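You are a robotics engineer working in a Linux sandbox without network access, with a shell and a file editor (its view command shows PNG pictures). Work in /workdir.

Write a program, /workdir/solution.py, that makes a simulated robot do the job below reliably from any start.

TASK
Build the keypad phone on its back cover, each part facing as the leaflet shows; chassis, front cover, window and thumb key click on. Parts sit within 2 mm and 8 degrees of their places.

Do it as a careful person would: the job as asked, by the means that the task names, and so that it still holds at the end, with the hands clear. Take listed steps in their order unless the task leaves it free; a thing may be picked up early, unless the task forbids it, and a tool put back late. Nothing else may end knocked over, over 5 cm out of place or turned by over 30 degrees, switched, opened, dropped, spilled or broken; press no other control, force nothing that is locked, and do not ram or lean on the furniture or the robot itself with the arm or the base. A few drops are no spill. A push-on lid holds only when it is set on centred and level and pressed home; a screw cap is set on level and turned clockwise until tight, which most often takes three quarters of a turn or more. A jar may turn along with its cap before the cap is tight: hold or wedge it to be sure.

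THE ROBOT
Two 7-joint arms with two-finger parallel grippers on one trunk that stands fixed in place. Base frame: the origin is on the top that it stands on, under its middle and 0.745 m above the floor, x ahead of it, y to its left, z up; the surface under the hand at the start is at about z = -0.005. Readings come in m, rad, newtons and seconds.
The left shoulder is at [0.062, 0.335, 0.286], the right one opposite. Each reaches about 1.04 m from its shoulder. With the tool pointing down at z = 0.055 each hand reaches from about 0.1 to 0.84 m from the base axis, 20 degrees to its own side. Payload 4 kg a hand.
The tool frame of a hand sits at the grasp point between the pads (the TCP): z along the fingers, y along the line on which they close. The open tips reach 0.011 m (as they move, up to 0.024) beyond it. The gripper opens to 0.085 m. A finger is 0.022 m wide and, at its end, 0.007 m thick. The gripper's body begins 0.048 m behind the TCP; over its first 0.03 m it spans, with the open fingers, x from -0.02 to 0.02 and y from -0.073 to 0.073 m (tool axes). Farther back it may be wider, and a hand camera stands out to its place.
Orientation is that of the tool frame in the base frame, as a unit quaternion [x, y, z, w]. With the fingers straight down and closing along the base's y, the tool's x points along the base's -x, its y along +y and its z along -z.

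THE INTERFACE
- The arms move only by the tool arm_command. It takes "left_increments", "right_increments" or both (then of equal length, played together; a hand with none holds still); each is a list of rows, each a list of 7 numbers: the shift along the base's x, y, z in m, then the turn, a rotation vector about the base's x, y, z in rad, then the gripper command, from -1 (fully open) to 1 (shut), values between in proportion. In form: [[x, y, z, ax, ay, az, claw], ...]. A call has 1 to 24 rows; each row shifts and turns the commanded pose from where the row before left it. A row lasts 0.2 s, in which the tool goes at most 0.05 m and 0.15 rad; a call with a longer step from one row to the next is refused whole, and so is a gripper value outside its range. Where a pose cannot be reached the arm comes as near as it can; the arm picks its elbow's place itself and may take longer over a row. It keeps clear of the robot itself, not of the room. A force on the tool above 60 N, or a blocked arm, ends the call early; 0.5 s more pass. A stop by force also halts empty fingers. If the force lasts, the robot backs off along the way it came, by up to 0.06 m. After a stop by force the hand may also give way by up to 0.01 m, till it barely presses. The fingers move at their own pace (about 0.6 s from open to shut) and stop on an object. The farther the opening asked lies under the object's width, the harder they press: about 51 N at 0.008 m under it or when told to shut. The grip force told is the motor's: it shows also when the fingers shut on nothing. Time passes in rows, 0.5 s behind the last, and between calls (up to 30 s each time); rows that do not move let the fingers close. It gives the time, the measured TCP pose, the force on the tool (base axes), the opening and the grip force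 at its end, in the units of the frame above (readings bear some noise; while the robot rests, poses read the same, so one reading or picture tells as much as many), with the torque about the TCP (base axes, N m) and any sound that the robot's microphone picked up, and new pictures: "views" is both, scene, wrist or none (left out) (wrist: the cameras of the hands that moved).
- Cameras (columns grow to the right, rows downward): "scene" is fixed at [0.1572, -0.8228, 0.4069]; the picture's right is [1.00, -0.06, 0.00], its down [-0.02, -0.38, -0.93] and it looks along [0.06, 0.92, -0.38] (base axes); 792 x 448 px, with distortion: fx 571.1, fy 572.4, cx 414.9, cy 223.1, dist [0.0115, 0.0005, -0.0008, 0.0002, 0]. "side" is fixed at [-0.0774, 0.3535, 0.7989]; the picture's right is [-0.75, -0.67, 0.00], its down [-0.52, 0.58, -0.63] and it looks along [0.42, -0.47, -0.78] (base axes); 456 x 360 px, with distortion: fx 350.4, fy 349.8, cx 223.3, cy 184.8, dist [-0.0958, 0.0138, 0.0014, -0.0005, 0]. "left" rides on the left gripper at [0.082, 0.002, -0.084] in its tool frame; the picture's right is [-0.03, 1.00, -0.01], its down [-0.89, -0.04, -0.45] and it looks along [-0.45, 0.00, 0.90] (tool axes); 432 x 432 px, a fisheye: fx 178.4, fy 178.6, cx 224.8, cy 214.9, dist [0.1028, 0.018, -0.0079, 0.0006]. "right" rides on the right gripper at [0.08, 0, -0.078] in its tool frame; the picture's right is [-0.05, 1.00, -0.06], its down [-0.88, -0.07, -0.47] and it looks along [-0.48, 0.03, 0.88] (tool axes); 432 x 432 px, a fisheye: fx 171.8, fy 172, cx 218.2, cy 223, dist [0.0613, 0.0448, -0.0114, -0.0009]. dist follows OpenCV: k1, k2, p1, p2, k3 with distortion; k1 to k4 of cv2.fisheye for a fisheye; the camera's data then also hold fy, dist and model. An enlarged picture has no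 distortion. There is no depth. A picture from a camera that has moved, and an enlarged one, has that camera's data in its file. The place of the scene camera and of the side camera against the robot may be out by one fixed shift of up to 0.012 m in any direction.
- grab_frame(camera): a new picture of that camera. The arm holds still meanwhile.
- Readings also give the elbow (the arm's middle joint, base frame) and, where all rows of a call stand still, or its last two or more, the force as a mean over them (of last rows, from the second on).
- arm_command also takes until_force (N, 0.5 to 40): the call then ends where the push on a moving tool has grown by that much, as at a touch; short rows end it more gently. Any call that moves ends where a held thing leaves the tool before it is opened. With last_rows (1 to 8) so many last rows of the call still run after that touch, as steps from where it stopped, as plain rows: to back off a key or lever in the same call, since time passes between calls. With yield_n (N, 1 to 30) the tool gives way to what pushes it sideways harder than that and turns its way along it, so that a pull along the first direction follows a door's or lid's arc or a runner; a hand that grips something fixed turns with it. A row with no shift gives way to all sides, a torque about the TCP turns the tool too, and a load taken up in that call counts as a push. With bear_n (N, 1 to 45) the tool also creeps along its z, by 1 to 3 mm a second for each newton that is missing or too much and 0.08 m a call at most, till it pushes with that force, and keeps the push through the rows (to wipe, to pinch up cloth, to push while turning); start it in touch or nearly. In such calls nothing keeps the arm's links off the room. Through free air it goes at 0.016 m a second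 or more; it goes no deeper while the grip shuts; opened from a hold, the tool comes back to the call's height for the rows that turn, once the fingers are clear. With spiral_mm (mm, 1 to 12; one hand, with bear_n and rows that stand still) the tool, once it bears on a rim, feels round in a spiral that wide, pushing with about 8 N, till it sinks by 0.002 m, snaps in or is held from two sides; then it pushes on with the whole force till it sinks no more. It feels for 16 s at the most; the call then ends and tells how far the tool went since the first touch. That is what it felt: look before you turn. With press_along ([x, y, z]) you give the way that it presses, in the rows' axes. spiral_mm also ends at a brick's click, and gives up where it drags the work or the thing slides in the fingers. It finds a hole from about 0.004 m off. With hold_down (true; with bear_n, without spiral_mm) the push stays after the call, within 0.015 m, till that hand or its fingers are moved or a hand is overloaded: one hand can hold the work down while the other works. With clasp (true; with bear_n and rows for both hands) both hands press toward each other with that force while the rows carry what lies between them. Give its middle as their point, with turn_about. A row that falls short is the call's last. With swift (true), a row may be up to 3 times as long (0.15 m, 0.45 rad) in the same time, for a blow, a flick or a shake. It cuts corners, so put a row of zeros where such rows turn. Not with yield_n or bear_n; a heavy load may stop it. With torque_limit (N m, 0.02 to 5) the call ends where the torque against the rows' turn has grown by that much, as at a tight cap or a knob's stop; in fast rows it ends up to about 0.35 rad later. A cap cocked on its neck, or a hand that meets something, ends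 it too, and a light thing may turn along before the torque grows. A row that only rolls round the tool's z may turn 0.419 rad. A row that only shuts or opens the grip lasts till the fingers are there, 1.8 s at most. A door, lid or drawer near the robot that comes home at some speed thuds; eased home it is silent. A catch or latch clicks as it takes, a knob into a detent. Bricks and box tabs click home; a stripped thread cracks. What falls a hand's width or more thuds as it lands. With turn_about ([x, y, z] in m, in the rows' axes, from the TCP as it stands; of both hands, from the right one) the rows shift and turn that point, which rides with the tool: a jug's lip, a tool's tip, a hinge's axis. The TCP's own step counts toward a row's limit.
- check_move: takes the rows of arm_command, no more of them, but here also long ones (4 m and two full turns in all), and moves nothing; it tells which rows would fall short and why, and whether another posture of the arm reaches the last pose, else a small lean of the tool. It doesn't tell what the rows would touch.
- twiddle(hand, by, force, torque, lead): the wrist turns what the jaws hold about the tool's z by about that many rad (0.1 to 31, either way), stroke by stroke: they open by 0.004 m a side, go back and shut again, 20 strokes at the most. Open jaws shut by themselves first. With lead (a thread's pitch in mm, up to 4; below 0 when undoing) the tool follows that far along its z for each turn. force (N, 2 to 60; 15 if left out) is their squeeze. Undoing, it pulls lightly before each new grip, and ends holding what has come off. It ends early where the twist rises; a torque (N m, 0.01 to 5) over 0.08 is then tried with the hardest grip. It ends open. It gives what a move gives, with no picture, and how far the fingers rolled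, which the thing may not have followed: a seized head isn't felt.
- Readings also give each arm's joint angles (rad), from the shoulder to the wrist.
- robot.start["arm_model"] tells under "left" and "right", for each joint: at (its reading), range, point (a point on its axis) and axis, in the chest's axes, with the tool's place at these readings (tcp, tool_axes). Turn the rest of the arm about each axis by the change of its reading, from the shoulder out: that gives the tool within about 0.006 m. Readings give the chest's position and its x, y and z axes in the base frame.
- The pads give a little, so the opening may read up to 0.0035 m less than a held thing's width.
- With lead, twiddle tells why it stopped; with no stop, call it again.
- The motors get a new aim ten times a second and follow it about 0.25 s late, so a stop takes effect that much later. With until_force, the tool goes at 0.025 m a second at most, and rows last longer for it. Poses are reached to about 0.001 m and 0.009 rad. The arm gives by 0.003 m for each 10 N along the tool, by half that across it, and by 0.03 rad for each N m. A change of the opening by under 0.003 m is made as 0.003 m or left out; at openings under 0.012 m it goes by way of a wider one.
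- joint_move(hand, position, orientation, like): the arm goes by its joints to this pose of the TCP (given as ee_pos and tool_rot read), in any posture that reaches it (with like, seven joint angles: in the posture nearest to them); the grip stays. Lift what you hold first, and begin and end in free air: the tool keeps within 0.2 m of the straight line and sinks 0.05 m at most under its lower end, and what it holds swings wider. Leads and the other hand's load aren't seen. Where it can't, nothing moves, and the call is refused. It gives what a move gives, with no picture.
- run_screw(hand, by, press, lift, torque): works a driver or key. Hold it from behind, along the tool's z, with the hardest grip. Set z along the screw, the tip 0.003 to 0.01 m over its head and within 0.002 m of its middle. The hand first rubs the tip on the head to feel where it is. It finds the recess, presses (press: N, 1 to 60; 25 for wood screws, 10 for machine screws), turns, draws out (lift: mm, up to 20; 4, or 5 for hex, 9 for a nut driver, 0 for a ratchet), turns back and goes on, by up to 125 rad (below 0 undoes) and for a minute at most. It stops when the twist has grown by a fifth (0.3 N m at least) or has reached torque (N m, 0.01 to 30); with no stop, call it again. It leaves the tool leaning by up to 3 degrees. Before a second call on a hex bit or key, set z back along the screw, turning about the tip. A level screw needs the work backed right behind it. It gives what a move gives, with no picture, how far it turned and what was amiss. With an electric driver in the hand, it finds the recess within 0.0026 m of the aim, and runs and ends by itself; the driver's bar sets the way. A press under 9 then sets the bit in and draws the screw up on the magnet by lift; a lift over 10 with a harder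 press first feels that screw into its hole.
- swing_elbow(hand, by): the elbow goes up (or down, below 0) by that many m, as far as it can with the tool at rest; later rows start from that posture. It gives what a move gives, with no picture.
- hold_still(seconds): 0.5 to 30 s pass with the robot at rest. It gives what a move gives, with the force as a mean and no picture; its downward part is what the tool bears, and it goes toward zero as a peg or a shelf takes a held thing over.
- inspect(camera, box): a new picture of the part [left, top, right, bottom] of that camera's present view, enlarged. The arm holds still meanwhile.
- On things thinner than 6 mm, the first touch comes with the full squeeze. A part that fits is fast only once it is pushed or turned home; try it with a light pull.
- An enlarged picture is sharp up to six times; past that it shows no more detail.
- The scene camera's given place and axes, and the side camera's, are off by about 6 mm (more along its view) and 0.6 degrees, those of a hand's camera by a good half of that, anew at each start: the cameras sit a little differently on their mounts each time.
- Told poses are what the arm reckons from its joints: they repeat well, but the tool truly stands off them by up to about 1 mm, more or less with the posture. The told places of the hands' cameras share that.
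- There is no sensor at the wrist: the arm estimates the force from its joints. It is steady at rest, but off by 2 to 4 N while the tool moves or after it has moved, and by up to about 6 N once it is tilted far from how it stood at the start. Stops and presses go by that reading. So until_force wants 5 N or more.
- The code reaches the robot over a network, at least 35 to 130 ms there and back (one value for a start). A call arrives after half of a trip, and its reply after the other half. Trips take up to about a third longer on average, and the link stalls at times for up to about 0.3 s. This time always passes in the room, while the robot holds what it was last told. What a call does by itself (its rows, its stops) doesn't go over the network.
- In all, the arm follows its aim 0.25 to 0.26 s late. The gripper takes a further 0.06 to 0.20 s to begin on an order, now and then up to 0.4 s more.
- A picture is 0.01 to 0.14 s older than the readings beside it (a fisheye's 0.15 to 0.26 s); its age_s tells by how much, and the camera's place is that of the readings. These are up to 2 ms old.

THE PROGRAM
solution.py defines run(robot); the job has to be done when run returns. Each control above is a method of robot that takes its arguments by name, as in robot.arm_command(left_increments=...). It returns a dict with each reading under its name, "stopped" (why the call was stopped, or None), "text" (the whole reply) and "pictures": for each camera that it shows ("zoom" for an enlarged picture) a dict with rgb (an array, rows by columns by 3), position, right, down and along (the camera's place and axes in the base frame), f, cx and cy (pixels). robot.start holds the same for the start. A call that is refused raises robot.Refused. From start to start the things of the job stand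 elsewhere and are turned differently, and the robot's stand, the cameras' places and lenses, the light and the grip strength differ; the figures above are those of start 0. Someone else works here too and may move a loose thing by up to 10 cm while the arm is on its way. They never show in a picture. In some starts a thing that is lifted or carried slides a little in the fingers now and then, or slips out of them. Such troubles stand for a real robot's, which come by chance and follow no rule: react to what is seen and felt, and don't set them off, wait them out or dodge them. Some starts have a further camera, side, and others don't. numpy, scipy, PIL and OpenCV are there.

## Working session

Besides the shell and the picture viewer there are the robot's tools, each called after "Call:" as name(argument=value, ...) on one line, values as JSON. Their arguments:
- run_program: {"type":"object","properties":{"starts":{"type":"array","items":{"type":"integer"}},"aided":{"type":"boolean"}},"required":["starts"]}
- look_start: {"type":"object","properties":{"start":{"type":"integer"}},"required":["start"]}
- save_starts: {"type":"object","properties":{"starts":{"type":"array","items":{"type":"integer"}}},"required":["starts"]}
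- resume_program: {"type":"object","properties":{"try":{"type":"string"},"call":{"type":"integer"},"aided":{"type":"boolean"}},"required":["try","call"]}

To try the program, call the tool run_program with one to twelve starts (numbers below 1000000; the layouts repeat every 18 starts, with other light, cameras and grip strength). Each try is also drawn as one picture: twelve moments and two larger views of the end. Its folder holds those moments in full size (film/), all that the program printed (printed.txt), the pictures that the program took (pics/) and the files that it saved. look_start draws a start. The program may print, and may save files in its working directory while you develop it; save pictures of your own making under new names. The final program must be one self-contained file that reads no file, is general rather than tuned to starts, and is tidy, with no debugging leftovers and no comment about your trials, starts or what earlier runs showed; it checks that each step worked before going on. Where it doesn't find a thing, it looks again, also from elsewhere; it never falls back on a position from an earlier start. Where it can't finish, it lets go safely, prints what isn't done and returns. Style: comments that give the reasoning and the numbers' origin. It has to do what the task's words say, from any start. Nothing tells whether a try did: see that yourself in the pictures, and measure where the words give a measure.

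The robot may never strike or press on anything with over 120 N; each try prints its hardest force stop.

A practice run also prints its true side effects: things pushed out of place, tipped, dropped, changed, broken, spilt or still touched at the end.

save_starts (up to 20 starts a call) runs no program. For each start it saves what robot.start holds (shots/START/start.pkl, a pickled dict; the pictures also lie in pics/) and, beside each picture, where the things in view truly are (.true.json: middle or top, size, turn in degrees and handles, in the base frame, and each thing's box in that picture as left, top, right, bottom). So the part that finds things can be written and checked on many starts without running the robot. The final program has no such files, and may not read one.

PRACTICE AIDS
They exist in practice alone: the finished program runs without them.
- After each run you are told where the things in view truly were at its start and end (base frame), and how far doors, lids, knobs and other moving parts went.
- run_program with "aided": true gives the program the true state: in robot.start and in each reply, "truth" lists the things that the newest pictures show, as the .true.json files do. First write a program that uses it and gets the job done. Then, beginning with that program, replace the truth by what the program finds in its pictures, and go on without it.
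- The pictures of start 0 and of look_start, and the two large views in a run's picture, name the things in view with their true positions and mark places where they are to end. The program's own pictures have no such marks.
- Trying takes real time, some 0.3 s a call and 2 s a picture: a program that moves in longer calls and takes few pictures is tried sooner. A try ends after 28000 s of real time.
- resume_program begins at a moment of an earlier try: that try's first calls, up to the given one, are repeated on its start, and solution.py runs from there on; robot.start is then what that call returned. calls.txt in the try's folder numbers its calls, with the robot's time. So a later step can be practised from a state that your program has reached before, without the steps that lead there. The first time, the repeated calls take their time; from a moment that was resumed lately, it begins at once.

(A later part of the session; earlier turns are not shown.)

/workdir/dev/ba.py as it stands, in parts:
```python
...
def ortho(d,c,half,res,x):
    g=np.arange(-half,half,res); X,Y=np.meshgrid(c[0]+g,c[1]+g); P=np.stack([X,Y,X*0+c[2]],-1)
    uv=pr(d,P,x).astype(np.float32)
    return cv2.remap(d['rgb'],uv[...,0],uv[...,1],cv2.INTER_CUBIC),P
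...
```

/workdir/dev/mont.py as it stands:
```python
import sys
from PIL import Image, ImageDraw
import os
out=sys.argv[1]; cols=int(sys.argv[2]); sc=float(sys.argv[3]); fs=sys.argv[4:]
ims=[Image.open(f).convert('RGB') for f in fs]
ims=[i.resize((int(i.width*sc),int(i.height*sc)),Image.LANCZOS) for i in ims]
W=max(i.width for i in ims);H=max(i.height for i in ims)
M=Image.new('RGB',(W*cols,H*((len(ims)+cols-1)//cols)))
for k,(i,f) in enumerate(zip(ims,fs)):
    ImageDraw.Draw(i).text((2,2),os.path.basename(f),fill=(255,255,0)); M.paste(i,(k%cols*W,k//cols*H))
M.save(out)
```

View /tmp/m.png

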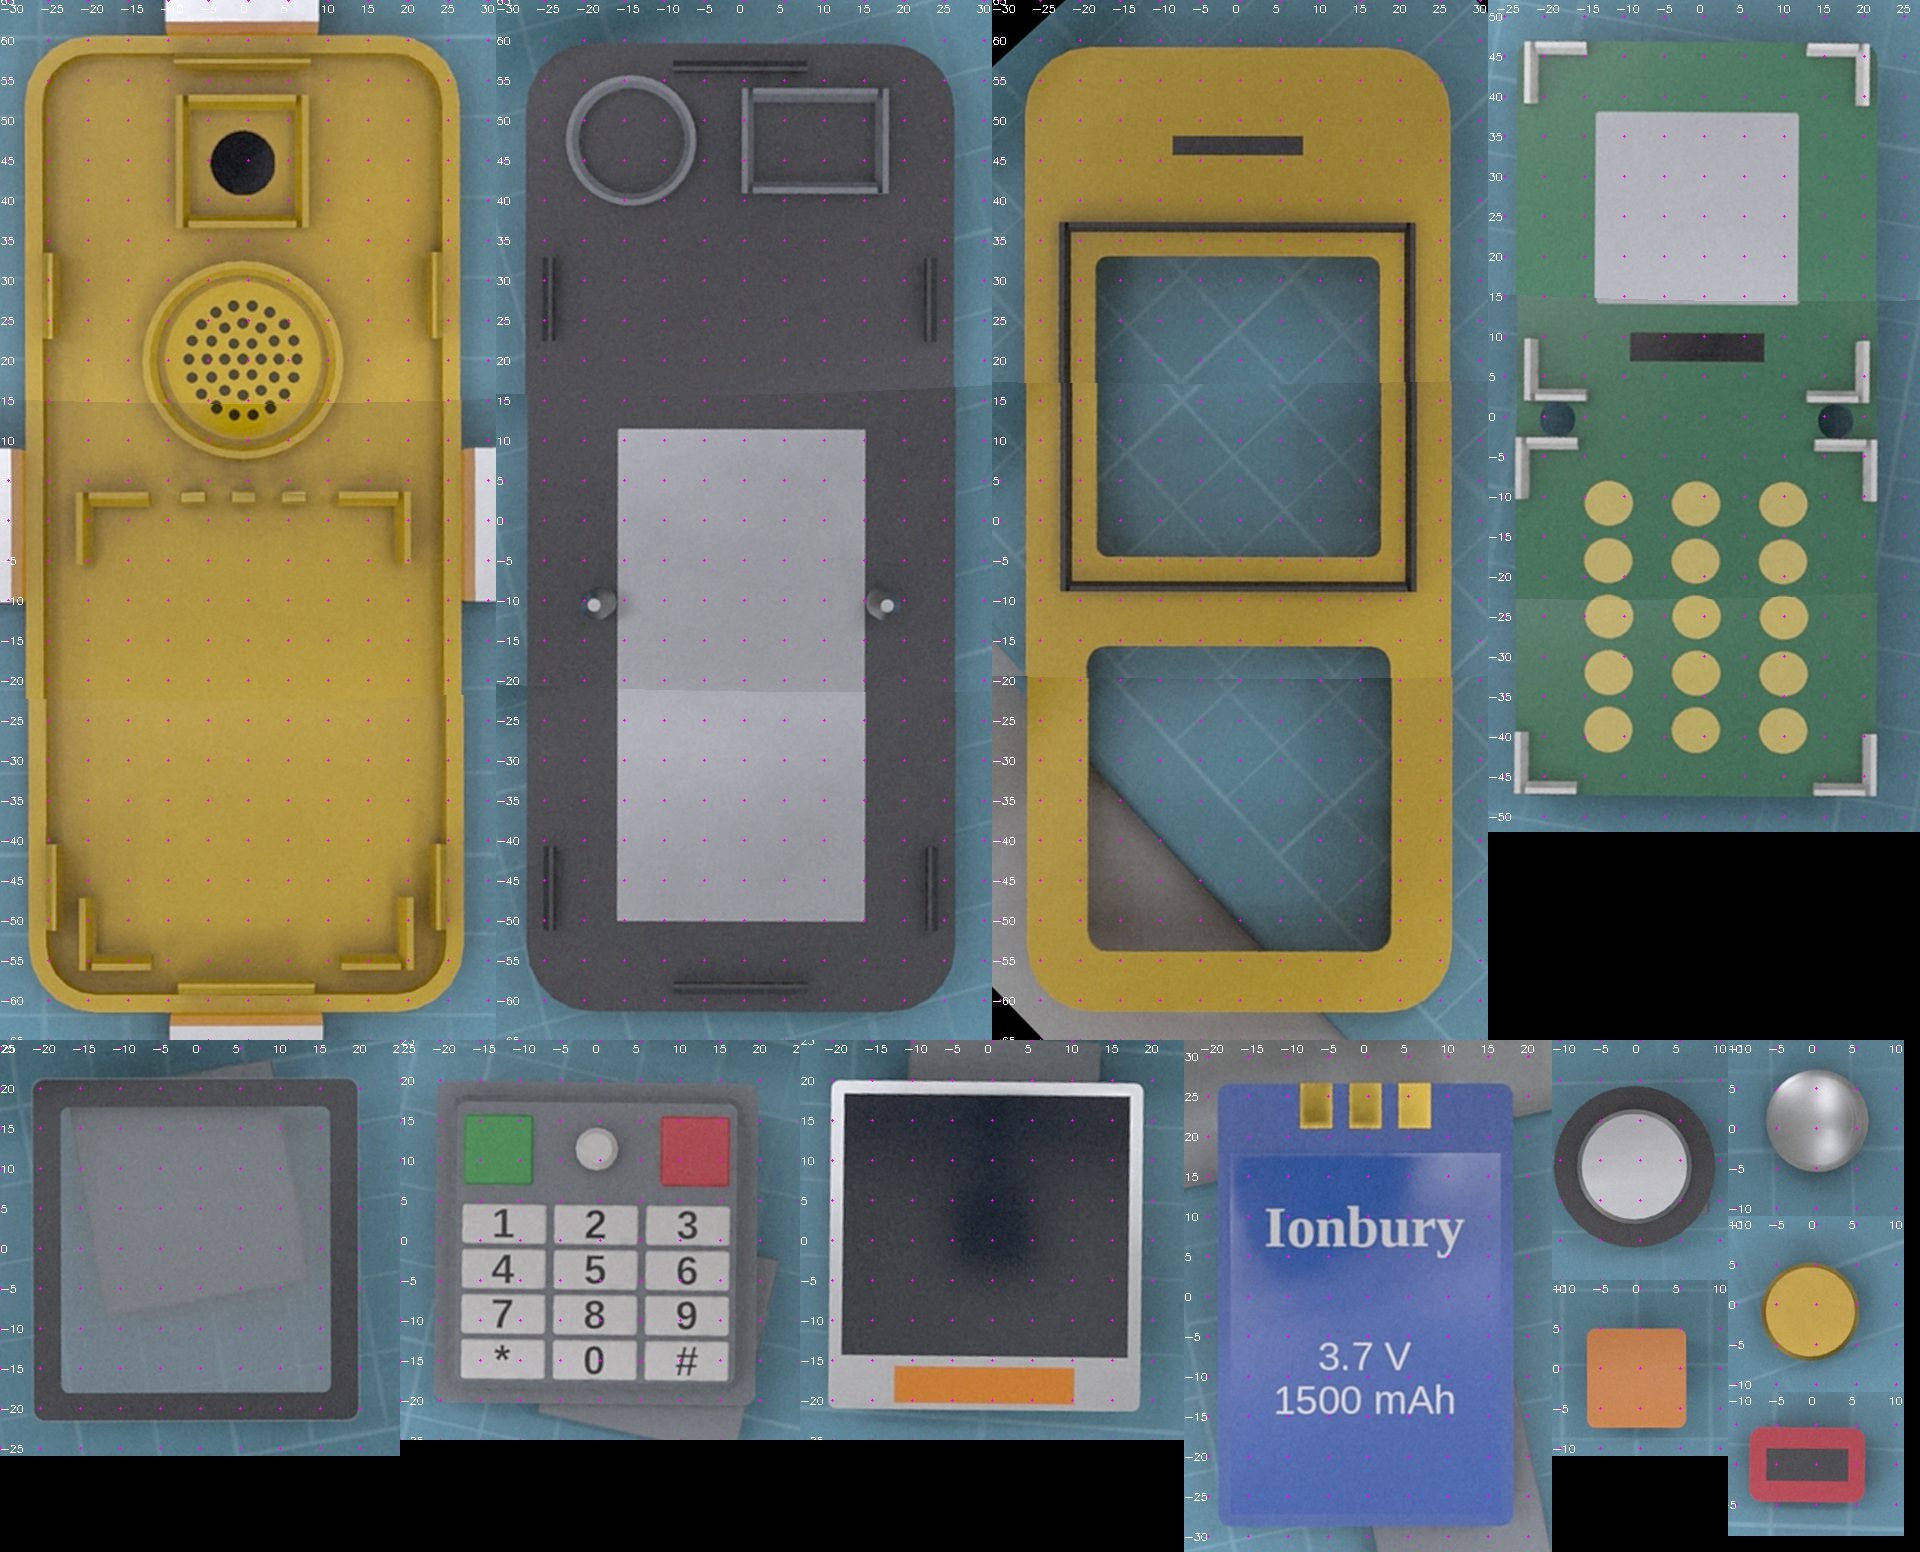

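```bash
cd /workdir
mkdir -p dev/src && cat > dev/build.sh <<'E'
#!/bin/bash
cd /workdir; cat dev/src/*.py > dev/lib.py; cat dev/lib.py $@ > solution.py
E
chmod +x dev/build.sh
cat > dev/src/00_head.py <<'E'
"""Build the keypad phone on its back cover.

Lengths are in mm and poses are 4 x 4 matrices in the base frame; metres appear
only where the robot is called.
"""
import itertools
from collections import namedtuple

import cv2
import numpy as np
from scipy.spatial.transform import Rotation


# ------------------------------------------------------------------ poses

def shift(x=0.0, y=0.0, z=0.0):
    pose = np.eye(4)
    pose[:3, 3] = x, y, z
    return pose


def turn(x=0.0, y=0.0, z=0.0):
    """The pose of a rotation vector."""
    pose = np.eye(4)
    pose[:3, :3] = cv2.Rodrigues(np.array([x, y, z], float))[0]
    return pose


def nudge(six):
    """The pose of three shifts and a rotation vector."""
    return shift(*six[:3]) @ turn(*six[3:6])


def inv(pose):
    return np.linalg.inv(pose)


def apply(pose, points):
    return np.asarray(points, float) @ pose[:3, :3].T + pose[:3, 3]


def rotvec(pose):
    return Rotation.from_matrix(pose[:3, :3]).as_rotvec()


def placed(pose, point):
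    """The same orientation at another point."""
    pose = pose.copy()
    pose[:3, 3] = point
    return pose


def heading(pose):
    return np.arctan2(pose[1, 0], pose[0, 0])


def tilt(pose):
    """The angle between a part's top side and the vertical."""
    return np.arccos(np.clip(pose[2, 2], -1, 1))


def wrap(angle, period=2 * np.pi):
    return (angle + period / 2) % period - period / 2


def norm(vectors):
    return np.linalg.norm(vectors, axis=-1)


def unit(vectors):
    return vectors / np.maximum(norm(vectors), 1e-9)[..., None]


# Fingers straight down, closing along y, the hand camera on the robot's side.
DOWN = np.diag([-1.0, 1.0, -1.0, 1.0])


E
cat > dev/src/10_models.py <<'E'
# ------------------------------------------------------------------ shapes

Slab = namedtuple("Slab", "colour w h z0 z1 x y r kind")


def box(colour, w, h, z0, z1, x=0.0, y=0.0, r=0.0):
    """A prism on a w x h rectangle with corners of radius r."""
    return Slab(colour, w, h, z0, z1, x, y, r, "solid")


def disc(colour, d, z0, z1, x=0.0, y=0.0):
    return box(colour, d, d, z0, z1, x, y, d / 2)


def cut(*args, **kwargs):
    """A hollow in the solids listed before it."""
    return box(*args, **kwargs)._replace(kind="cut")


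def mark(colour, w, h, z, x=0.0, y=0.0, r=0.0):
    """A flat patch of another colour on a face at height z."""
    return Slab(colour, w, h, z, z, x, y, r, "mark")


def dot(colour, d, z, x=0.0, y=0.0):
    return mark(colour, d, d, z, x, y, d / 2)


SHAPES = {
    "back cover": [
        box("yellow", 52, 118, 0, 5, r=8), cut("yellow", 48, 114, 1.8, 5, r=6),
        dot("black", 8, 1.8, y=44),
        *[dot("black", 1.3, 1.8, 6.6 * np.cos(a), 20 + 6.6 * np.sin(a))
          for a in np.radians(range(0, 360, 20))]],
    "camera": [box("black", 12, 12, 0, 6, r=1.2), box("orange", 12, 12, 6, 7, r=1.2)],
    "speaker": [disc("black", 20, 0, 4.5), disc("steel", 14, 4.5, 6.8)],
    "battery": [
        box("blue", 36, 54, 0, 7.5, r=1.5),
        *[mark("gold", 4, 5.5, 7.5, x, 24.25) for x in (-6, 0, 6)]],
    "chassis": [box("black", 52, 118, 0, 7, r=8), mark("steel", 30, 60, 7, y=-18)],
    "buzzer": [disc("gold", 12, 0, 5.8)],
    "earpiece": [box("red", 14, 9, 0, 6, r=1.5), mark("black", 10, 4, 6)],
    "board": [
        box("green", 44, 92, 0, 3, r=1.5), mark("steel", 25, 23.4, 3, y=25.8),
        mark("black", 16.3, 3.5, 3, y=8.8),
        *[dot("gold", 5.8, 3, x, -10.35 - 6.9 * row) for x in (-10.7, 0, 10.7) for row in range(5)]],
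    "screen": [
        box("steel", 38, 40, 0, 4.2, r=1), mark("glass", 35, 32, 4.2, y=2.5),
        mark("orange", 22, 4.4, 4.2, y=-17)],
    "keypad": [
        box("grey", 40, 40, 0, 3, r=1.5), box("grey", 35.6, 35.6, 3, 6.5, r=2),
        mark("green", 8.4, 8.4, 6.5, -12, 11.2), mark("red", 8.4, 8.4, 6.5, 12, 11.2),
        disc("white", 5.2, 6.5, 9, y=11.2),
        *[mark("white", 10.2, 4.8, 6.5, x, 2.05 - 5.47 * row) for x in (-11.2, 0, 11.2) for row in range(4)]],
    "front cover": [
        box("yellow", 52, 118, 0, 9.5, r=8), mark("black", 16, 2.4, 9.5, y=46.8),
        box("black", 43.4, 45.2, 9.5, 11, y=15), cut("black", 40.7, 42.7, 9.5, 11, y=15),
        cut("yellow", 34.6, 36.6, 7.5, 9.5, y=15, r=1.5), cut("yellow", 37, 37, 7.5, 9.5, y=-33, r=2.5),
        cut("yellow", 48, 114, 0, 7.5, r=6)],
    "window": [box("black", 39.6, 41.6, 0, 2.6, r=1.2), mark("clear", 33, 35, 2.6, r=0.8)],
    "thumb key": [disc("steel", 12.4, 0, 3.7)],
}


E
cat > dev/src/20_view.py <<'E'
# ------------------------------------------------------------------ pictures

class View:
    """A picture with its lens and the camera's pose (x right, y down, z along)."""

    def __init__(self, picture, arm=None):
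        self.rgb = np.asarray(picture["rgb"], np.uint8)
        self.focal = np.array([picture["f"], picture.get("fy", picture["f"])], float)
        self.centre = np.array([picture["cx"], picture["cy"]], float)
        self.fisheye = np.array(picture["dist"]) if picture.get("model") == "fisheye" else None
        axes = np.stack([picture["right"], picture["down"], picture["along"]], axis=1)
        self.told = shift(*1000 * np.array(picture["position"]))
        self.told[:3, :3] = Rotation.from_matrix(axes).as_matrix()
        self.pose = self.told
        if arm:
            self.pose = self.told @ arm.camera_fix
            # The camera's axes are told with one more digit than the tool's.
            self.tool = self.told @ inv(arm.mount)
            self.gap = arm.gap

    def pixels(self, local):
        """Where points given in the camera's axes fall in the picture."""
        side, depth = local[..., :2], local[..., 2:]
        if self.fisheye is None:
            return side / np.maximum(depth, 1e-3) * self.focal + self.centre
        angle = np.arctan2(norm(side)[..., None], depth)
        angle = angle * np.polyval([*self.fisheye[::-1], 1], np.minimum(angle, 1.5) ** 2)
        return unit(side) * angle * self.focal + self.centre

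    def project(self, points):
        return self.pixels(apply(inv(self.pose), points))

    def covers(self, pixels, margin=0):
        size = np.array(self.rgb.shape[1::-1])
        return np.all((pixels >= margin) & (pixels <= size - 1 - margin), axis=-1)


E
cat > dev/src/50_arm.py <<'E'
# ------------------------------------------------------------------ arms

class Trouble(Exception):
    """A step did not work as planned; the caller looks again and retries."""


class Arm:
    """One arm with its gripper and hand camera."""

    ROW_MM, ROW_RAD = 40.0, 0.14      # a row may take 50 mm and 0.15 rad

    def __init__(self, robot, side):
        self.robot, self.side = robot, side
        self.read(robot.start)
        self.aim, self.opening = self.pose, 85.0
        self.lens = View(robot.start["pictures"][side])
        self.mount = inv(self.pose) @ self.lens.told
        self.camera_fix = np.eye(4)

    def read(self, reply):
        self.pose = shift(*1000 * np.array(reply[self.side + "_ee_pos"]))
        self.pose[:3, :3] = Rotation.from_quat(reply[self.side + "_tool_rot"]).as_matrix()
        self.gap = 1000 * reply[self.side + "_finger_gap"]
        self.force = np.array(reply[self.side + "_ft_force"])
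        self.joints = np.array(reply[self.side + "_joint angles"])
        self.text = reply["text"]

    def row(self, start, goal, way=0):
        """The step between two poses; way adds whole turns about the vertical."""
        spin = rotvec(goal @ inv(start))
        return np.r_[(goal[:3, 3] - start[:3, 3]) / 1000, spin, 1 - 2 * self.opening / 85]

    def rows(self, path, pace):
        rows = []
        for start, goal in zip([self.aim, *path], path):
            row = self.row(start, goal)
            count = max(1, int(np.ceil(max(1000 * norm(row[:3]) / pace, norm(row[3:6]) / self.ROW_RAD))))
            rows += [[*(row[:6] / count).tolist(), float(row[6])]] * count
        return rows

    def follow(self, *path, pace=ROW_MM, rest=0, **options):
        """Go through the poses, then stand for `rest` rows. Returns why it stopped, or None."""
        rows = self.rows([*path, *[path[-1]] * rest], pace)
        for first in range(0, len(rows), 24):
            reply = self.robot.arm_command(**{self.side + "_increments": rows[first:first + 24]}, **options)
            self.read(reply)
            if reply["stopped"]:
                self.aim = self.pose
                return reply["stopped"]
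        self.aim = path[-1]
        return None

    def can_follow(self, path):
        rows = [self.row(a, b).tolist() for a, b in zip([self.aim, *path], path)]
        try:
            self.check = self.robot.check_move(**{self.side + "_increments": rows})["text"]
            return "short" not in self.check
        except self.robot.Refused as e:
            self.check = str(e)
            return False

    def set_opening(self, opening):
        self.opening = float(np.clip(opening, 0, 85))
        return self.follow(self.aim, rest=1)

    def glance(self):
        return View(self.robot.grab_frame(camera=self.side)["pictures"][self.side], self)

    def zoom(self, points):
        """An enlarged picture that just holds these points."""
        pixels = self.lens.pixels(apply(inv(self.pose @ self.mount @ self.camera_fix), points))
        size = self.lens.rgb.shape[0]
        low, high = np.clip(pixels.min(0), 0, size), np.clip(pixels.max(0), 0, size)
        half = max((high - low).max() / 2, size / 13)      # no more detail past six times
        middle = np.clip((low + high) / 2, half, size - half)
        frame = [int(round(v)) for v in (*(middle - half), *(middle + half))]
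        return View(self.robot.inspect(camera=self.side, box=frame)["pictures"]["zoom"], self)


def route(start, goal, height, long_way=False):
    """Up to `height`, across while turning about the vertical, and down to the goal."""
    above = [placed(p, [*p[:2, 3], max(p[2, 3], height)]) for p in (start, goal)]
    swing = wrap(heading(goal) - heading(start))
    lean = rotvec(turn(z=-swing) @ goal @ inv(start))
    if long_way:
        swing -= np.copysign(2 * np.pi, swing)
    steps = int(abs(swing) / 2.5) + 1      # a single step must stay under half a turn
    across = [placed(turn(z=swing * k) @ turn(*lean * k) @ start,
                     (1 - k) * above[0][:3, 3] + k * above[1][:3, 3])
              for k in np.arange(1, steps + 1) / steps]
    return [above[0], *across, goal]


def ring(point, radius):
    angles = np.arange(8) * np.pi / 4
    return point + radius * np.stack([np.cos(angles), np.sin(angles), 0 * angles], axis=1)


E
cat > dev/collect.py <<'E'
import pickle
NAMES={'back cover':'back cover','camera module':'camera','loudspeaker':'speaker','phone battery':'battery','chassis':'chassis','front cover':'front cover','buzzer motor':'buzzer','earpiece':'earpiece','main board':'board','screen module':'screen','keypad':'keypad','screen window':'window','thumb key':'thumb key'}
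def run(robot):
    A={s:Arm(robot,s) for s in('left','right')}; D={'views':[],'truth':{}}; sg={'left':1,'right':-1}; log=open('log.txt','w')
    def keep(tag,a,v): D['views'].append((tag,a.side,dict(v.__dict__))); return v
    def travel(a,goal,h=80,tag=''):
        for lw in(False,True):
            p=route(a.aim,goal,h,lw)
            if a.can_follow(p):
                st=a.follow(*p,rest=2); print(tag,a.side,lw,np.round(goal[:3,3]),a.joints,np.round(a.pose[:3,3]-goal[:3,3],1),st,file=log); return True
            print('  no',tag,a.side,lw,np.round(goal[:3,3]),a.check,file=log)
        return False
    for s,a in A.items():
        a.follow(placed(a.aim,[*a.aim[:2,3],340]))
    for s,a in sorted(A.items(),key=lambda k:k[1].pose[1,3]*sg[k[0]]):
        travel(a,shift(340,sg[s]*170,320)@turn(y=0.3)@DOWN,340,'survey')
    for s,a in A.items():
        rep=robot.grab_frame(camera=s); keep('wide',a,View(rep['pictures'][s],a))
        for t in rep['truth']+robot.start['truth']: D['truth'][NAMES.get(t['name'],t['name'])]=t
    T=D['truth']; B=shift(*1000*np.array(T['back cover']['centre']))@turn(z=np.radians(T['back cover']['yaw']+90))
    for u in(-70,70):
        for v in(-240,-80,80,240):
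            P=apply(B,[u,v,0]); a=A['left' if P[1]>0 else 'right']; keep('tile',a,a.zoom(ring(P,140)))
    park=lambda a:travel(a,shift(250,sg[a.side]*480,480)@DOWN,330,'park')
    def look(a,P,back,lat,h,tag,r):
        for yaw in(0,-.7,.7,-1.5,1.5):
            F=placed(B,P)@turn(z=yaw); R=placed(F@DOWN,[0,0,0]); goal=placed(R,apply(F,[-back,lat,h])-apply(R,a.mount[:3,3]))
            if travel(a,goal,80,tag): keep(tag,a,a.zoom(ring(P,r))); return True
    park(A['left']); todo=[n for n in NAMES.values() if n!='back cover']
    for s in('right','left'):
        a=A[s]
        travel(a,placed(B@DOWN,B[:3,3]+[0,0,330]),330,'in')
        for k,(back,lat,h) in enumerate([(60,0,280),(30,80,150),(30,-80,150),(80,0,190)]):
            look(a,B[:3,3],back,lat,h,'back cover',72)
            if k==0:
                for y in(-45,45): keep('finger',a,a.zoom(apply(a.pose,[[0,y,-25],[0,y,20],[15,y,15]])))
                a.set_opening(20); keep('finger',a,a.zoom(apply(a.pose,[[0,-22,-15],[0,22,-15],[15,0,30]]))); a.opening=85.
            if k==3:
                g=np.random.default_rng().uniform(30,75); a.set_opening(g); keep('finger',a,a.zoom(apply(a.pose,[[0,-g/2-12,-15],[0,g/2+12,-15],[15,0,30]]))); a.set_opening(85)
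        for n in list(todo):
            P=1000*np.array(T[n]['centre'])
            if s=='right' and norm(P[:2]-[60,-330])<330: continue
            r=max(T[n]['size'])*550+25
            if look(a,P,45,45,160,n,r) and look(a,P,45,-45,160,n,r-15): todo.remove(n)
        if s=='right': park(a)
    print('left over',todo)
    for s,a in A.items(): D[s]=a.mount
    pickle.dump(D,open('data.pkl','wb')); log.close()
E
dev/build.sh dev/collect.py
```

```text
(no output)
```

Call:
run_program(starts=[0,12], aided=true)

```text
start 0: the program ran to its end; ended at 106 s after 146 calls; force stops 0; side effects: none; picture: runs/007_start0/film.png
truly, at the start (base frame, m): phone battery middle [0.357, 0.039, 0.01], turned -106.0 degrees; loudspeaker middle [0.342, 0.109, 0.009], turned -95.0 degrees; camera module middle [0.346, 0.167, 0.009], turned -94.0 degrees; buzzer motor middle [0.29, -0.174, 0.002], turned -114.0 degrees; earpiece middle [0.304, -0.143, 0.002], turned -92.0 degrees; main board middle [0.205, -0.177, 0.008], turned -84.0 degrees; screen module middle [0.159, -0.251, 0.008], turned -90.0 degrees; keypad middle [0.257, -0.247, 0.011], turned -81.0 degrees; chassis middle [0.23, 0.051, 0.006], turned -109.0 degrees; front cover middle [0.248, 0.179, 0.004], turned -137.0 degrees; screen window middle [0.159, -0.323, 0.007], turned -104.0 degrees; thumb key middle [0.261, -0.306, 0.001], turned -5.0 degrees; keypad phone leaflet middle [0.482, -0.152, 0.12], turned -94.0 degrees; back cover middle [0.24, -0.067, 0.002], turned -94.0 degrees
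truly, at the end (base frame, m): phone battery middle [0.357, 0.039, 0.01], turned -106.0 degrees; loudspeaker middle [0.342, 0.109, 0.009], turned -95.0 degrees; camera module middle [0.346, 0.167, 0.009], turned -94.0 degrees; buzzer motor middle [0.29, -0.174, 0.002], turned -114.0 degrees; earpiece middle [0.304, -0.143, 0.002], turned -92.0 degrees; main board middle [0.205, -0.177, 0.008], turned -84.0 degrees; screen module middle [0.159, -0.251, 0.008], turned -90.0 degrees; keypad middle [0.257, -0.247, 0.011], turned -81.0 degrees; chassis middle [0.23, 0.051, 0.006], turned -109.0 degrees; front cover middle [0.248, 0.179, 0.004], turned -137.0 degrees; screen window middle [0.159, -0.323, 0.007], turned -104.0 degrees; thumb key middle [0.261, -0.306, 0.001], turned -5.0 degrees; keypad phone leaflet middle [0.482, -0.152, 0.12], turned -94.0 degrees; back cover middle [0.24, -0.067, 0.002], turned -94.0 degrees
left over ['window']

start 12: the program ran to its end; ended at 102 s after 154 calls; force stops 0; side effects: none; picture: runs/007_start12/film.png
truly, at the start (base frame, m): phone battery middle [0.173, 0.164, 0.005], turned -44.0 degrees; loudspeaker middle [0.138, 0.197, -0.002], turned -33.0 degrees; camera module middle [0.074, 0.252, 0.005], turned -46.0 degrees; buzzer motor middle [0.272, 0.035, -0.002], turned -60.0 degrees; earpiece middle [0.298, 0.007, -0.002], turned -46.0 degrees; main board middle [0.254, -0.073, 0.004], turned -59.0 degrees; screen module middle [0.277, -0.138, 0.003], turned -43.0 degrees; keypad middle [0.329, -0.102, 0.006], turned -46.0 degrees; chassis middle [0.029, 0.183, 0.001], turned -35.0 degrees; front cover middle [0.1, 0.087, 0.0], turned -52.0 degrees; screen window middle [0.312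, -0.212, 0.003], turned -48.0 degrees; thumb key middle [0.368, -0.035, -0.003], turned 70.0 degrees; keypad phone leaflet middle [0.409, 0.177, 0.132], turned -44.0 degrees; back cover middle [0.176, 0.019, -0.002], turned -46.0 degrees
truly, at the end (base frame, m): phone battery middle [0.173, 0.164, 0.005], turned -44.0 degrees; loudspeaker middle [0.138, 0.197, -0.002], turned -33.0 degrees; camera module middle [0.074, 0.252, 0.005], turned -46.0 degrees; main board middle [0.254, -0.073, 0.004], turned -59.0 degrees; screen module middle [0.277, -0.138, 0.003], turned -43.0 degrees; keypad middle [0.329, -0.102, 0.006], turned -46.0 degrees; chassis middle [0.029, 0.183, 0.001], turned -35.0 degrees; front cover middle [0.1, 0.087, 0.0], turned -52.0 degrees; screen window middle [0.312, -0.212, 0.003], turned -48.0 degrees; back cover middle [0.176, 0.019, -0.002], turned -46.0 degrees; keypad phone leaflet middle [0.409, 0.177, 0.132], turned -44.0 degrees
left over ['camera']
```

```bash
cd /workdir; ls runs; for f in runs/*/log.txt; do echo $f; cut -c1-260 $f | sed 's/  */ /g' | awk '/^ no/ || NR%2==0'; done
```

```text
002_start0
005_start0
006_start0
007_start0
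007_start12
runs/007_start0/log.txt
survey right False [ 340. -170. 320.] [-0.431 0.609 -1.424 1.557 0.349 1.662 2.131] [-0.3 0. -0.1] None
in right False [240. -67. 332.] [-0.246 0.264 -1.485 1.724 0.267 1.4 1.787] [-0.4 0.1 0.3] None
back cover right False [295. 10. 73.] [ 0.398 0.775 -0.869 1.922 0.803 0.838 1.365] [-0.4 -0.3 -0.1] None
back cover right False [240. -67. 113.] [ 0.241 0.559 -1.002 2.175 0.695 0.771 1.365] [-0.2 0.1 -0.1] None
camera right False [377. 120. 90.] [ 0.529 0.958 -0.848 1.396 0.749 1.122 1.581] [-0.4 0.4 -0.5] None
speaker right False [373. 62. 90.] [ 0.405 0.885 -0.874 1.59 0.761 1.037 1.566] [-0.3 0.7 -0.1] None
battery right False [388. -8. 91.] [ 0.227 0.831 -0.909 1.742 0.78 0.974 1.621] [-0. 0.7 -0.6] None
chassis right False [261. 4. 87.] [ 0.428 0.716 -0.895 1.984 0.771 0.826 1.304] [-0.9 0.3 -0. ] None
front cover right False [279. 132. 85.] [ 0.654 0.901 -0.853 1.559 0.756 1.038 1.351] [-1.1 0.5 -0.1] None
in left False [240. -67. 332.] [ 1.258 0.302 0.164 1.419 -0.051 1.426 2.115] [-0.2 -0.6 -0.6] None
back cover left False [298. 10. 68.] [ 1.014 0.567 0.12 1.993 -0.12 0.588 2.398] [-0.1 -0.3 0.2] None
back cover left False [243. -66. 108.] [ 1.23 0.548 0.134 1.833 -0.103 0.768 2.169] [-0.6 -0.1 -0.1] None
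buzzer left False [ 324. -221. 78.] [ 1.192 0.925 0.15 1.152 -0.138 1.075 2.175] [-0.2 -0.4 -0.1] None
earpiece left False [ 338. -190. 78.] [ 1.15 0.88 0.147 1.253 -0.134 1.019 2.224] [-0.2 -0.8 -0.1] None
board left False [ 239. -224. 84.] [ 1.34 0.853 0.164 1.288 -0.148 1.012 2.058] [-0.4 -0.2 -0.2] None
 no screen left False [ 193. -298. 84.] left hand would fall short: row 2, 3 (row 2: the arm would meet the robot's body; short by 0.016 m and 0.0 rad; no clear posture reaches the last pose from here; it does with the tool turned by [-0.262, 0.017, 0.0] ra
 no screen left True [ 193. -298. 84.] left hand would fall short: row 2, 3, 4, 5 (row 2: joint 7 at its end (1 is at the shoulder); short by 0.002 m and 0.157 rad; no clear posture reaches the last pose from here; it does with the tool turned by [-0.262, 0
 no screen left False [ 155. -309. 84.] left hand would fall short: row 2, 3 (row 2: the arm would meet the robot's body; short by 0.034 m and 0.209 rad; no clear posture reaches the last pose from here)
 no screen left True [ 155. -309. 84.] left hand would fall short: row 4, 5 (row 4: the arm would meet the robot's body; short by 0.021 m and 1.047 rad; no clear posture reaches the last pose from here)
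screen left False [ 215. -265. 84.] [ 1.471 0.934 0.339 1.143 -0.302 1.107 1.386] [-0.2 -0.3 0. ] None
keypad left False [ 291. -294. 87.] [ 1.265 1.049 0.145 0.843 -0.133 1.253 2.059] [-0.5 0.6 -0.5] None
 no window left False [ 193. -370. 83.] left hand would fall short: row 2, 3 (row 2: the arm would meet the robot's body; short by 0.083 m and 0.0 rad; no clear posture reaches the last pose from here; it does with the tool turned by [-0.175, 0.192, 0.0] ra
 no window left True [ 193. -370. 83.] left hand would fall short: row 2, 3, 4, 5 (row 2: joint 7 at its end (1 is at the shoulder); short by 0.006 m and 0.349 rad; no clear posture reaches the last pose from here; it does with the tool turned by [-0.175, 0
 no window left False [ 155. -381. 83.] left hand would fall short: row 2, 3 (row 2: the arm would meet the robot's body; short by 0.098 m and 0.628 rad; no clear posture reaches the last pose from here; it does with the tool turned by [-0.384, 0.367, 0.0] 
 no window left True [ 155. -381. 83.] left hand would fall short: row 2, 3, 4, 5 (row 2: the arm would meet the robot's body; short by 0.035 m and 1.78 rad; no clear posture reaches the last pose from here; it does with the tool turned by [-0.384, 0.367, 0
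 no window left False [ 215. -337. 83.] left hand would fall short: row 2, 3 (row 2: the arm would meet the robot's body; short by 0.054 m and 0.646 rad; another posture of the arm reaches the last pose)
 no window left True [ 215. -337. 83.] left hand would fall short: row 2, 3, 4, 5 (row 2: joint 7 at its end (1 is at the shoulder); short by 0.002 m and 0.105 rad; another posture of the arm reaches the last pose)
 no window left False [ 115. -361. 83.] left hand would fall short: row 2, 3 (row 2: the arm would meet the other arm; short by 0.097 m and 1.257 rad; no clear posture reaches the last pose from here)
 no window left True [ 115. -361. 83.] left hand would fall short: row 2, 3, 4 (row 2: the arm would meet the robot's body; short by 0.057 m and 2.321 rad; no clear posture reaches the last pose from here)
 no window left False [ 208. -292. 83.] left hand would fall short: row 2, 3 (row 2: the arm would meet the robot's body; short by 0.014 m and 1.414 rad; another posture of the arm reaches the last pose)
 no window left True [ 208. -292. 83.] left hand would fall short: row 2, 3, 4 (row 2: joint 7 at its end (1 is at the shoulder); short by 0.002 m and 0.593 rad; another posture of the arm reaches the last pose)
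thumb key left False [ 302. -263. 77.] [ 1.253 0.995 0.169 1.004 -0.155 1.152 2.115] [-0.2 -0.5 -0.3] None
runs/007_start12/log.txt
survey left False [340. 170. 320.] [ 2.616 -0.571 1.689 1.613 0.323 1.644 2.175] [-0.3 -0.3 0. ] None
in right False [176. 19. 328.] [ 0.541 0.236 -0.878 1.616 0.18 1.377 2.468] [-0.1 -0.3 -0.6] None
back cover right False [158. 109. 66.] [ 0.96 0.745 -0.597 1.805 0.574 0.771 2.053] [-0.2 -0.2 -0.6] None
back cover right False [178. 17. 106.] [ 0.733 0.546 -0.696 2.046 0.518 0.728 2.154] [-0. -1. -0.2] None
 no camera right False [ 70. 307. 83.] right hand would fall short: row 2, 3 (row 2: the arm would meet the robot's body; short by 0.097 m and 0.0 rad; no clear posture reaches the last pose from here)
 no camera right True [ 70. 307. 83.] right hand would fall short: row 4, 5 (row 4: the arm would meet the robot's body; short by 0.082 m and 1.658 rad; no clear posture reaches the last pose from here)
 no camera right False [106. 297. 83.] right hand would fall short: row 2, 3 (row 2: the arm would meet the robot's body; short by 0.08 m and 0.192 rad; no clear posture reaches the last pose from here)
 no camera right True [106. 297. 83.] right hand would fall short: row 2, 3, 4, 5 (row 2: joint 6, 7 at its end (1 is at the shoulder); short by 0.01 m and 0.192 rad; no clear posture reaches the last pose from here)
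 no camera right False [ 35. 291. 83.] right hand would fall short: row 2, 3 (row 2: the arm would meet the robot's body; short by 0.078 m and 0.175 rad; no clear posture reaches the last pose from here)
 no camera right True [ 35. 291. 83.] right hand would fall short: row 4, 5 (row 4: the arm would meet the robot's body; short by 0.097 m and 1.745 rad; no clear posture reaches the last pose from here)
 no camera right False [128. 260. 83.] right hand would fall short: row 2, 3 (row 2: the arm would meet the robot's body; short by 0.039 m and 0.244 rad; no clear posture reaches the last pose from here; it does with the tool turned by [0.349, 0.384, 0.0] ra
 no camera right True [128. 260. 83.] right hand would fall short: row 2, 3, 4 (row 2: joint 6, 7 at its end (1 is at the shoulder); short by 0.039 m and 0.733 rad; no clear posture reaches the last pose from here; it does with the tool turned by [0.349, 0.3
 no camera right False [ 19. 252. 83.] right hand would fall short: row 2, 3 (row 2: the arm would meet the robot's body; short by 0.024 m and 0.122 rad; no clear posture reaches the last pose from here)
 no camera right True [ 19. 252. 83.] right hand would fall short: row 3, 4 (row 3: the arm would meet the robot's body; short by 0.058 m and 0.96 rad; no clear posture reaches the last pose from here)
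 no speaker right False [134. 252. 76.] right hand would fall short: row 2, 3 (row 2: the arm would meet the robot's body; short by 0.026 m and 0.0 rad; no clear posture reaches the last pose from here; it does with the tool turned by [0.384, 0.367, 0.0] rad
 no speaker right True [134. 252. 76.] right hand would fall short: row 4, 5 (row 4: the arm would meet the robot's body; short by 0.015 m and 0.384 rad; no clear posture reaches the last pose from here; it does with the tool turned by [0.384, 0.367, 0.0] ra
speaker right False [196. 187. 76.] [ 0.972 0.873 -0.614 1.477 0.562 0.976 2.173] [-0.2 -0.3 -0.4] None
battery right False [231. 154. 83.] [ 0.869 0.822 -0.616 1.559 0.548 0.939 2.244] [ 0.1 -0.3 -0.1] None
 no chassis right False [ 25. 238. 79.] right hand would fall short: row 2, 3 (row 2: the arm would meet the robot's body; short by 0.021 m and 0.0 rad; no clear posture reaches the last pose from here; it does with the tool turned by [0.192, 0.175, 0.0] rad
 no chassis right True [ 25. 238. 79.] right hand would fall short: row 4, 5 (row 4: the arm would meet the other arm; short by 0.043 m and 1.204 rad; no clear posture reaches the last pose from here; it does with the tool turned by [0.192, 0.175, 0.0] rad a
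 no chassis right False [ 61. 228. 79.] right hand would fall short: row 2, 3 (row 2: the arm would meet the robot's body; short by 0.046 m and 0.175 rad; no clear posture reaches the last pose from here; it does with the tool turned by [0.524, 0.035, 0.0] r
 no chassis right True [ 61. 228. 79.] right hand would fall short: row 2, 3, 4, 5 (row 2: joint 7 at its end (1 is at the shoulder); short by 0.015 m and 0.436 rad; no clear posture reaches the last pose from here; it does with the tool turned by [0.524, 0.
chassis right False [ 87. 173. 79.] [ 1.155 0.806 -0.599 1.602 0.539 0.902 1.958] [-0.1 -0.6 -0.6] None
front cover right False [158. 77. 78.] [ 0.902 0.679 -0.628 1.906 0.571 0.742 2.051] [-0.4 -0.9 -0.6] None
buzzer right False [330. 25. 76.] [ 0.496 0.733 -0.646 1.812 0.59 0.801 2.468] [-0.5 -0.8 -0.4] None
earpiece right False [356. -3. 76.] [ 0.41 0.724 -0.641 1.827 0.585 0.789 2.555] [-0.4 -0.6 -0.6] None
keypad right False [ 387. -112. 84.] [ 0.105 0.646 -0.689 1.981 0.602 0.731 2.751] [-1. -1. -0.4] None
thumb key right False [426. -45. 75.] [ 0.239 0.768 -0.661 1.747 0.602 0.841 2.73 ] [-0.6 -0.8 -0.2] None
in left False [176. 19. 328.] [ 1.114 0.063 -0.096 1.726 0.002 1.351 1.168] [ 0.9 -0.1 0.4] None
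back cover left False [152. 109. 68.] [ 1.124 0.367 -0.051 2.491 0.052 0.284 1.155] [0.4 0.4 0.2] None
back cover left False [171. 17. 108.] [ 1.161 0.38 -0.075 2.164 0.044 0.597 1.11 ] [0.7 0.1 0.4] None
 no camera left False [ 63. 306. 85.] left hand would fall short: row 2, 3 (row 2: joint 4 at its end (1 is at the shoulder); short by 0.186 m and 0.0 rad; no clear posture reaches the last pose from here)
 no camera left True [ 63. 306. 85.] left hand would fall short: row 3, 4, 5 (row 3: joint 4 at its end (1 is at the shoulder); short by 0.071 m and 1.396 rad; no clear posture reaches the last pose from here)
 no camera left False [101. 301. 85.] left hand would fall short: row 2, 3 (row 2: joint 4 at its end (1 is at the shoulder); short by 0.167 m and 0.401 rad; no clear posture reaches the last pose from here)
 no camera left True [101. 301. 85.] left hand would fall short: row 3, 4, 5 (row 3: joint 4 at its end (1 is at the shoulder); short by 0.06 m and 1.082 rad; no clear posture reaches the last pose from here)
 no camera left False [ 31. 287. 85.] left hand would fall short: row 2, 3 (row 2: joint 4 at its end (1 is at the shoulder); short by 0.18 m and 0.419 rad; no clear posture reaches the last pose from here)
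 no camera left True [ 31. 287. 85.] left hand would fall short: row 3, 4, 5 (row 3: joint 4 at its end (1 is at the shoulder); short by 0.066 m and 1.204 rad; no clear posture reaches the last pose from here)
 no camera left False [127. 267. 85.] left hand would fall short: row 2, 3 (row 2: joint 4 at its end (1 is at the shoulder); short by 0.126 m and 0.733 rad; no clear posture reaches the last pose from here; it does with the tool turned by [0.349, 0.384, 0.0
 no camera left True [127. 267. 85.] left hand would fall short: row 3, 4 (row 3: joint 4 at its end (1 is at the shoulder); short by 0.118 m and 2.199 rad; no clear posture reaches the last pose from here; it does with the tool turned by [0.349, 0.384, 0.0]
 no camera left False [ 19. 245. 85.] left hand would fall short: row 2, 3 (row 2: joint 4 at its end (1 is at the shoulder); short by 0.145 m and 0.785 rad; no clear posture reaches the last pose from here)
 no camera left True [ 19. 245. 85.] left hand would fall short: row 3, 4 (row 3: joint 4 at its end (1 is at the shoulder); short by 0.133 m and 2.286 rad; no clear posture reaches the last pose from here)
board left False [306. -83. 84.] [ 0.99 0.668 -0.058 1.695 0.045 0.778 1.309] [ 1. 0.3 -0. ] None
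screen left False [ 329. -148. 83.] [ 1.028 0.789 -0.045 1.429 0.035 0.922 1.297] [ 0.7 -0.4 0.6] None
window left False [ 364. -222. 83.] [ 1.042 0.965 -0.051 1.042 0.042 1.131 1.288] [ 0.6 -0.7 0.3] None
```

```bash
cd /workdir
cat > dev/probe.py <<'E'
import time,re
def run(robot):
    A={s:Arm(robot,s) for s in('left','right')}; sg={'left':1,'right':-1}
    def travel(a,goal,h=80):
        for lw in(False,True):
            p=route(a.aim,goal,h,lw)
            if a.can_follow(p): a.follow(*p); return True
        print('no',a.check)
    for s,a in A.items(): a.follow(placed(a.aim,[*a.aim[:2,3],340]))
    for s,a in A.items(): travel(a,shift(250,sg[s]*480,480)@DOWN,340); print(a.joints)
    out=open('probe.txt','w'); t0=time.time(); cnt=0
    for s,a in A.items():
        travel(a,shift(300,0,330)@DOWN,340); travel(a,shift(280,0,120)@DOWN); print(a.joints)
        for name,P,yaw in[('L12cam',(74,252,5),44),('L0win',(159,-323,6),-14),('L13scr',(132,-250,8),-3),('L12cha',(29,183,0),55)]:
            for k in range(4):
                line=''
                for lean in(-50,-40,-30,-20,-10,0,10,20,30,40,50):
                    G=shift(*P)@turn(z=np.radians(yaw+90*k))@turn(y=np.radians(lean))@DOWN@shift(z=-22)
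                    res=[]
                    for lw in(False,True):
                        cnt+=1
                        if a.can_follow(route(a.aim,G,80,lw)): res=['OK' if not lw else 'ok']; break
                        res.append('jm' if 'another posture' in a.check else '.')
                    line+='%4s'%max(res)
                print(s,name,yaw+90*k,line,file=out)
        travel(a,shift(250,sg[s]*480,480)@DOWN,340)
    print(cnt,time.time()-t0,a.text[:20]); out.close()
E
dev/build.sh dev/probe.py
```

```text
(no output)
```

Call:
run_program(starts=[6], aided=true)

```text
start 6: the program ran to its end; ended at 123 s after 668 calls; force stops 0; side effects: none; picture: runs/008_start6/film.png
truly, at the start (base frame, m): phone battery middle [0.388, 0.146, 0.01], turned -92.0 degrees; loudspeaker middle [0.397, 0.23, 0.002], turned -91.0 degrees; camera module middle [0.392, 0.276, 0.009], turned -92.0 degrees; buzzer motor middle [0.37, -0.051, 0.001], turned -68.0 degrees; earpiece middle [0.369, -0.118, 0.001], turned -122.0 degrees; main board middle [0.264, -0.092, 0.008], turned -98.0 degrees; screen module middle [0.229, -0.166, 0.008], turned -99.0 degrees; keypad middle [0.3, -0.166, 0.011], turned -92.0 degrees; chassis middle [0.279, 0.17, 0.005], turned -91.0 degrees; front cover middle [0.301, 0.249, 0.004], turned -93.0 degrees; screen window middle [0.23, -0.24, 0.007], turned -107.0 degrees; thumb key middle [0.336, -0.115, 0.001], turned 70.0 degrees; keypad phone leaflet middle [0.581, 0.047, 0.124], turned -90.0 degrees; green round plug middle [0.32, 0.472, 0.0], turned 178.0 degrees; back cover middle [0.289, 0.031, 0.002], turned -92.0 degrees; wiring chart middle [0.604, 0.665, 0.202], turned -95.0 degrees
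truly, at the end (base frame, m): phone battery middle [0.388, 0.146, 0.01], turned -92.0 degrees; loudspeaker middle [0.397, 0.23, 0.002], turned -91.0 degrees; camera module middle [0.392, 0.276, 0.009], turned -92.0 degrees; buzzer motor middle [0.37, -0.051, 0.001], turned -68.0 degrees; earpiece middle [0.369, -0.118, 0.001], turned -122.0 degrees; main board middle [0.264, -0.092, 0.008], turned -98.0 degrees; screen module middle [0.229, -0.166, 0.008], turned -99.0 degrees; keypad middle [0.3, -0.166, 0.011], turned -92.0 degrees; chassis middle [0.279, 0.17, 0.005], turned -91.0 degrees; front cover middle [0.301, 0.249, 0.004], turned -93.0 degrees; screen window middle [0.23, -0.24, 0.007], turned -107.0 degrees; thumb key middle [0.336, -0.115, 0.001], turned 70.0 degrees
[-2.169 -0.33  -0.911  1.41  -0.279  1.927 -1.955]
[ 1.054 -0.513  0.859  1.454  0.419  2.     3.063]
[-1.902 -0.496 -2.702  1.941 -0.291  0.77   2.508]
[ 1.18   0.463  0.271  1.958 -0.175  0.745  2.337]
648 197.35395860671997 time_s: 122.5
left_e
```

```bash
cd /workdir && awk '{printf "%-6s %-7s %4s ",$1,$2,$3; for(i=4;i<=NF;i++) printf "%3s",$i; print ""}' runs/*/probe.txt; python3 dev/mont.py /tmp/m.png 2 1 runs/007_start12/film/05* runs/007_start12/film/08*
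```

```text
left   L12cam    44  jm jm  .  .  .  .  .  .  .  .  .
left   L12cam   134  OK OK OK  .  .  .  .  .  .  .  .
left   L12cam   224   .  .  .  .  .  .  .  .  . jm jm
left   L12cam   314   .  .  .  .  .  .  .  . jm jm jm
left   L0win    -14   .  .  .  .  .  .  .  .  .  .  .
left   L0win     76   .  .  .  .  .  .  .  .  . jm jm
left   L0win    166   .  .  . OK OK  .  .  .  .  .  .
left   L0win    256  jm jm  .  .  .  .  .  .  .  .  .
left   L13scr    -3   .  .  .  .  .  .  . OK OK OK OK
left   L13scr    87   .  .  .  .  .  .  . OK OK OK OK
left   L13scr   177  OK OK OK OK OK  .  .  .  .  .  .
left   L13scr   267  ok ok ok ok ok ok  .  .  .  .  .
left   L12cha    55   .  .  . OK  .  .  .  .  .  .  .
left   L12cha   145  OK OK OK  .  .  .  .  .  .  . jm
left   L12cha   235   .  .  .  .  .  .  . jm  .  . jm
left   L12cha   325  jm  .  .  .  .  .  .  . jm jm jm
right  L12cam    44  jm jm jm  .  .  .  .  .  .  .  .
right  L12cam   134  OK ok ok ok  .  .  .  .  .  .  .
right  L12cam   224   .  .  .  .  .  .  .  . jm jm jm
right  L12cam   314   .  .  .  .  .  .  .  . OK OK OK
right  L0win    -14   .  .  .  .  .  .  .  . OK OK OK
right  L0win     76   .  .  .  .  .  .  .  .  . jm jm
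right  L0win    166  ok ok ok  .  .  .  .  .  .  .  .
right  L0win    256  jm jm  .  .  .  .  .  .  .  .  .
right  L13scr    -3   .  .  .  .  .  .  .  . OK OK OK
right  L13scr    87   .  .  .  .  .  .  .  . OK OK OK
right  L13scr   177  ok ok ok  .  .  .  .  .  .  .  .
right  L13scr   267  OK OK OK  .  .  .  .  .  .  .  .
right  L12cha    55   .  .  . OK OK OK OK  .  .  .  .
right  L12cha   145  OK ok ok ok ok ok ok ok ok jm jm
right  L12cha   235   .  .  .  .  . OK OK  .  .  . jm
right  L12cha   325  OK OK OK OK OK OK OK OK OK OK OK
```

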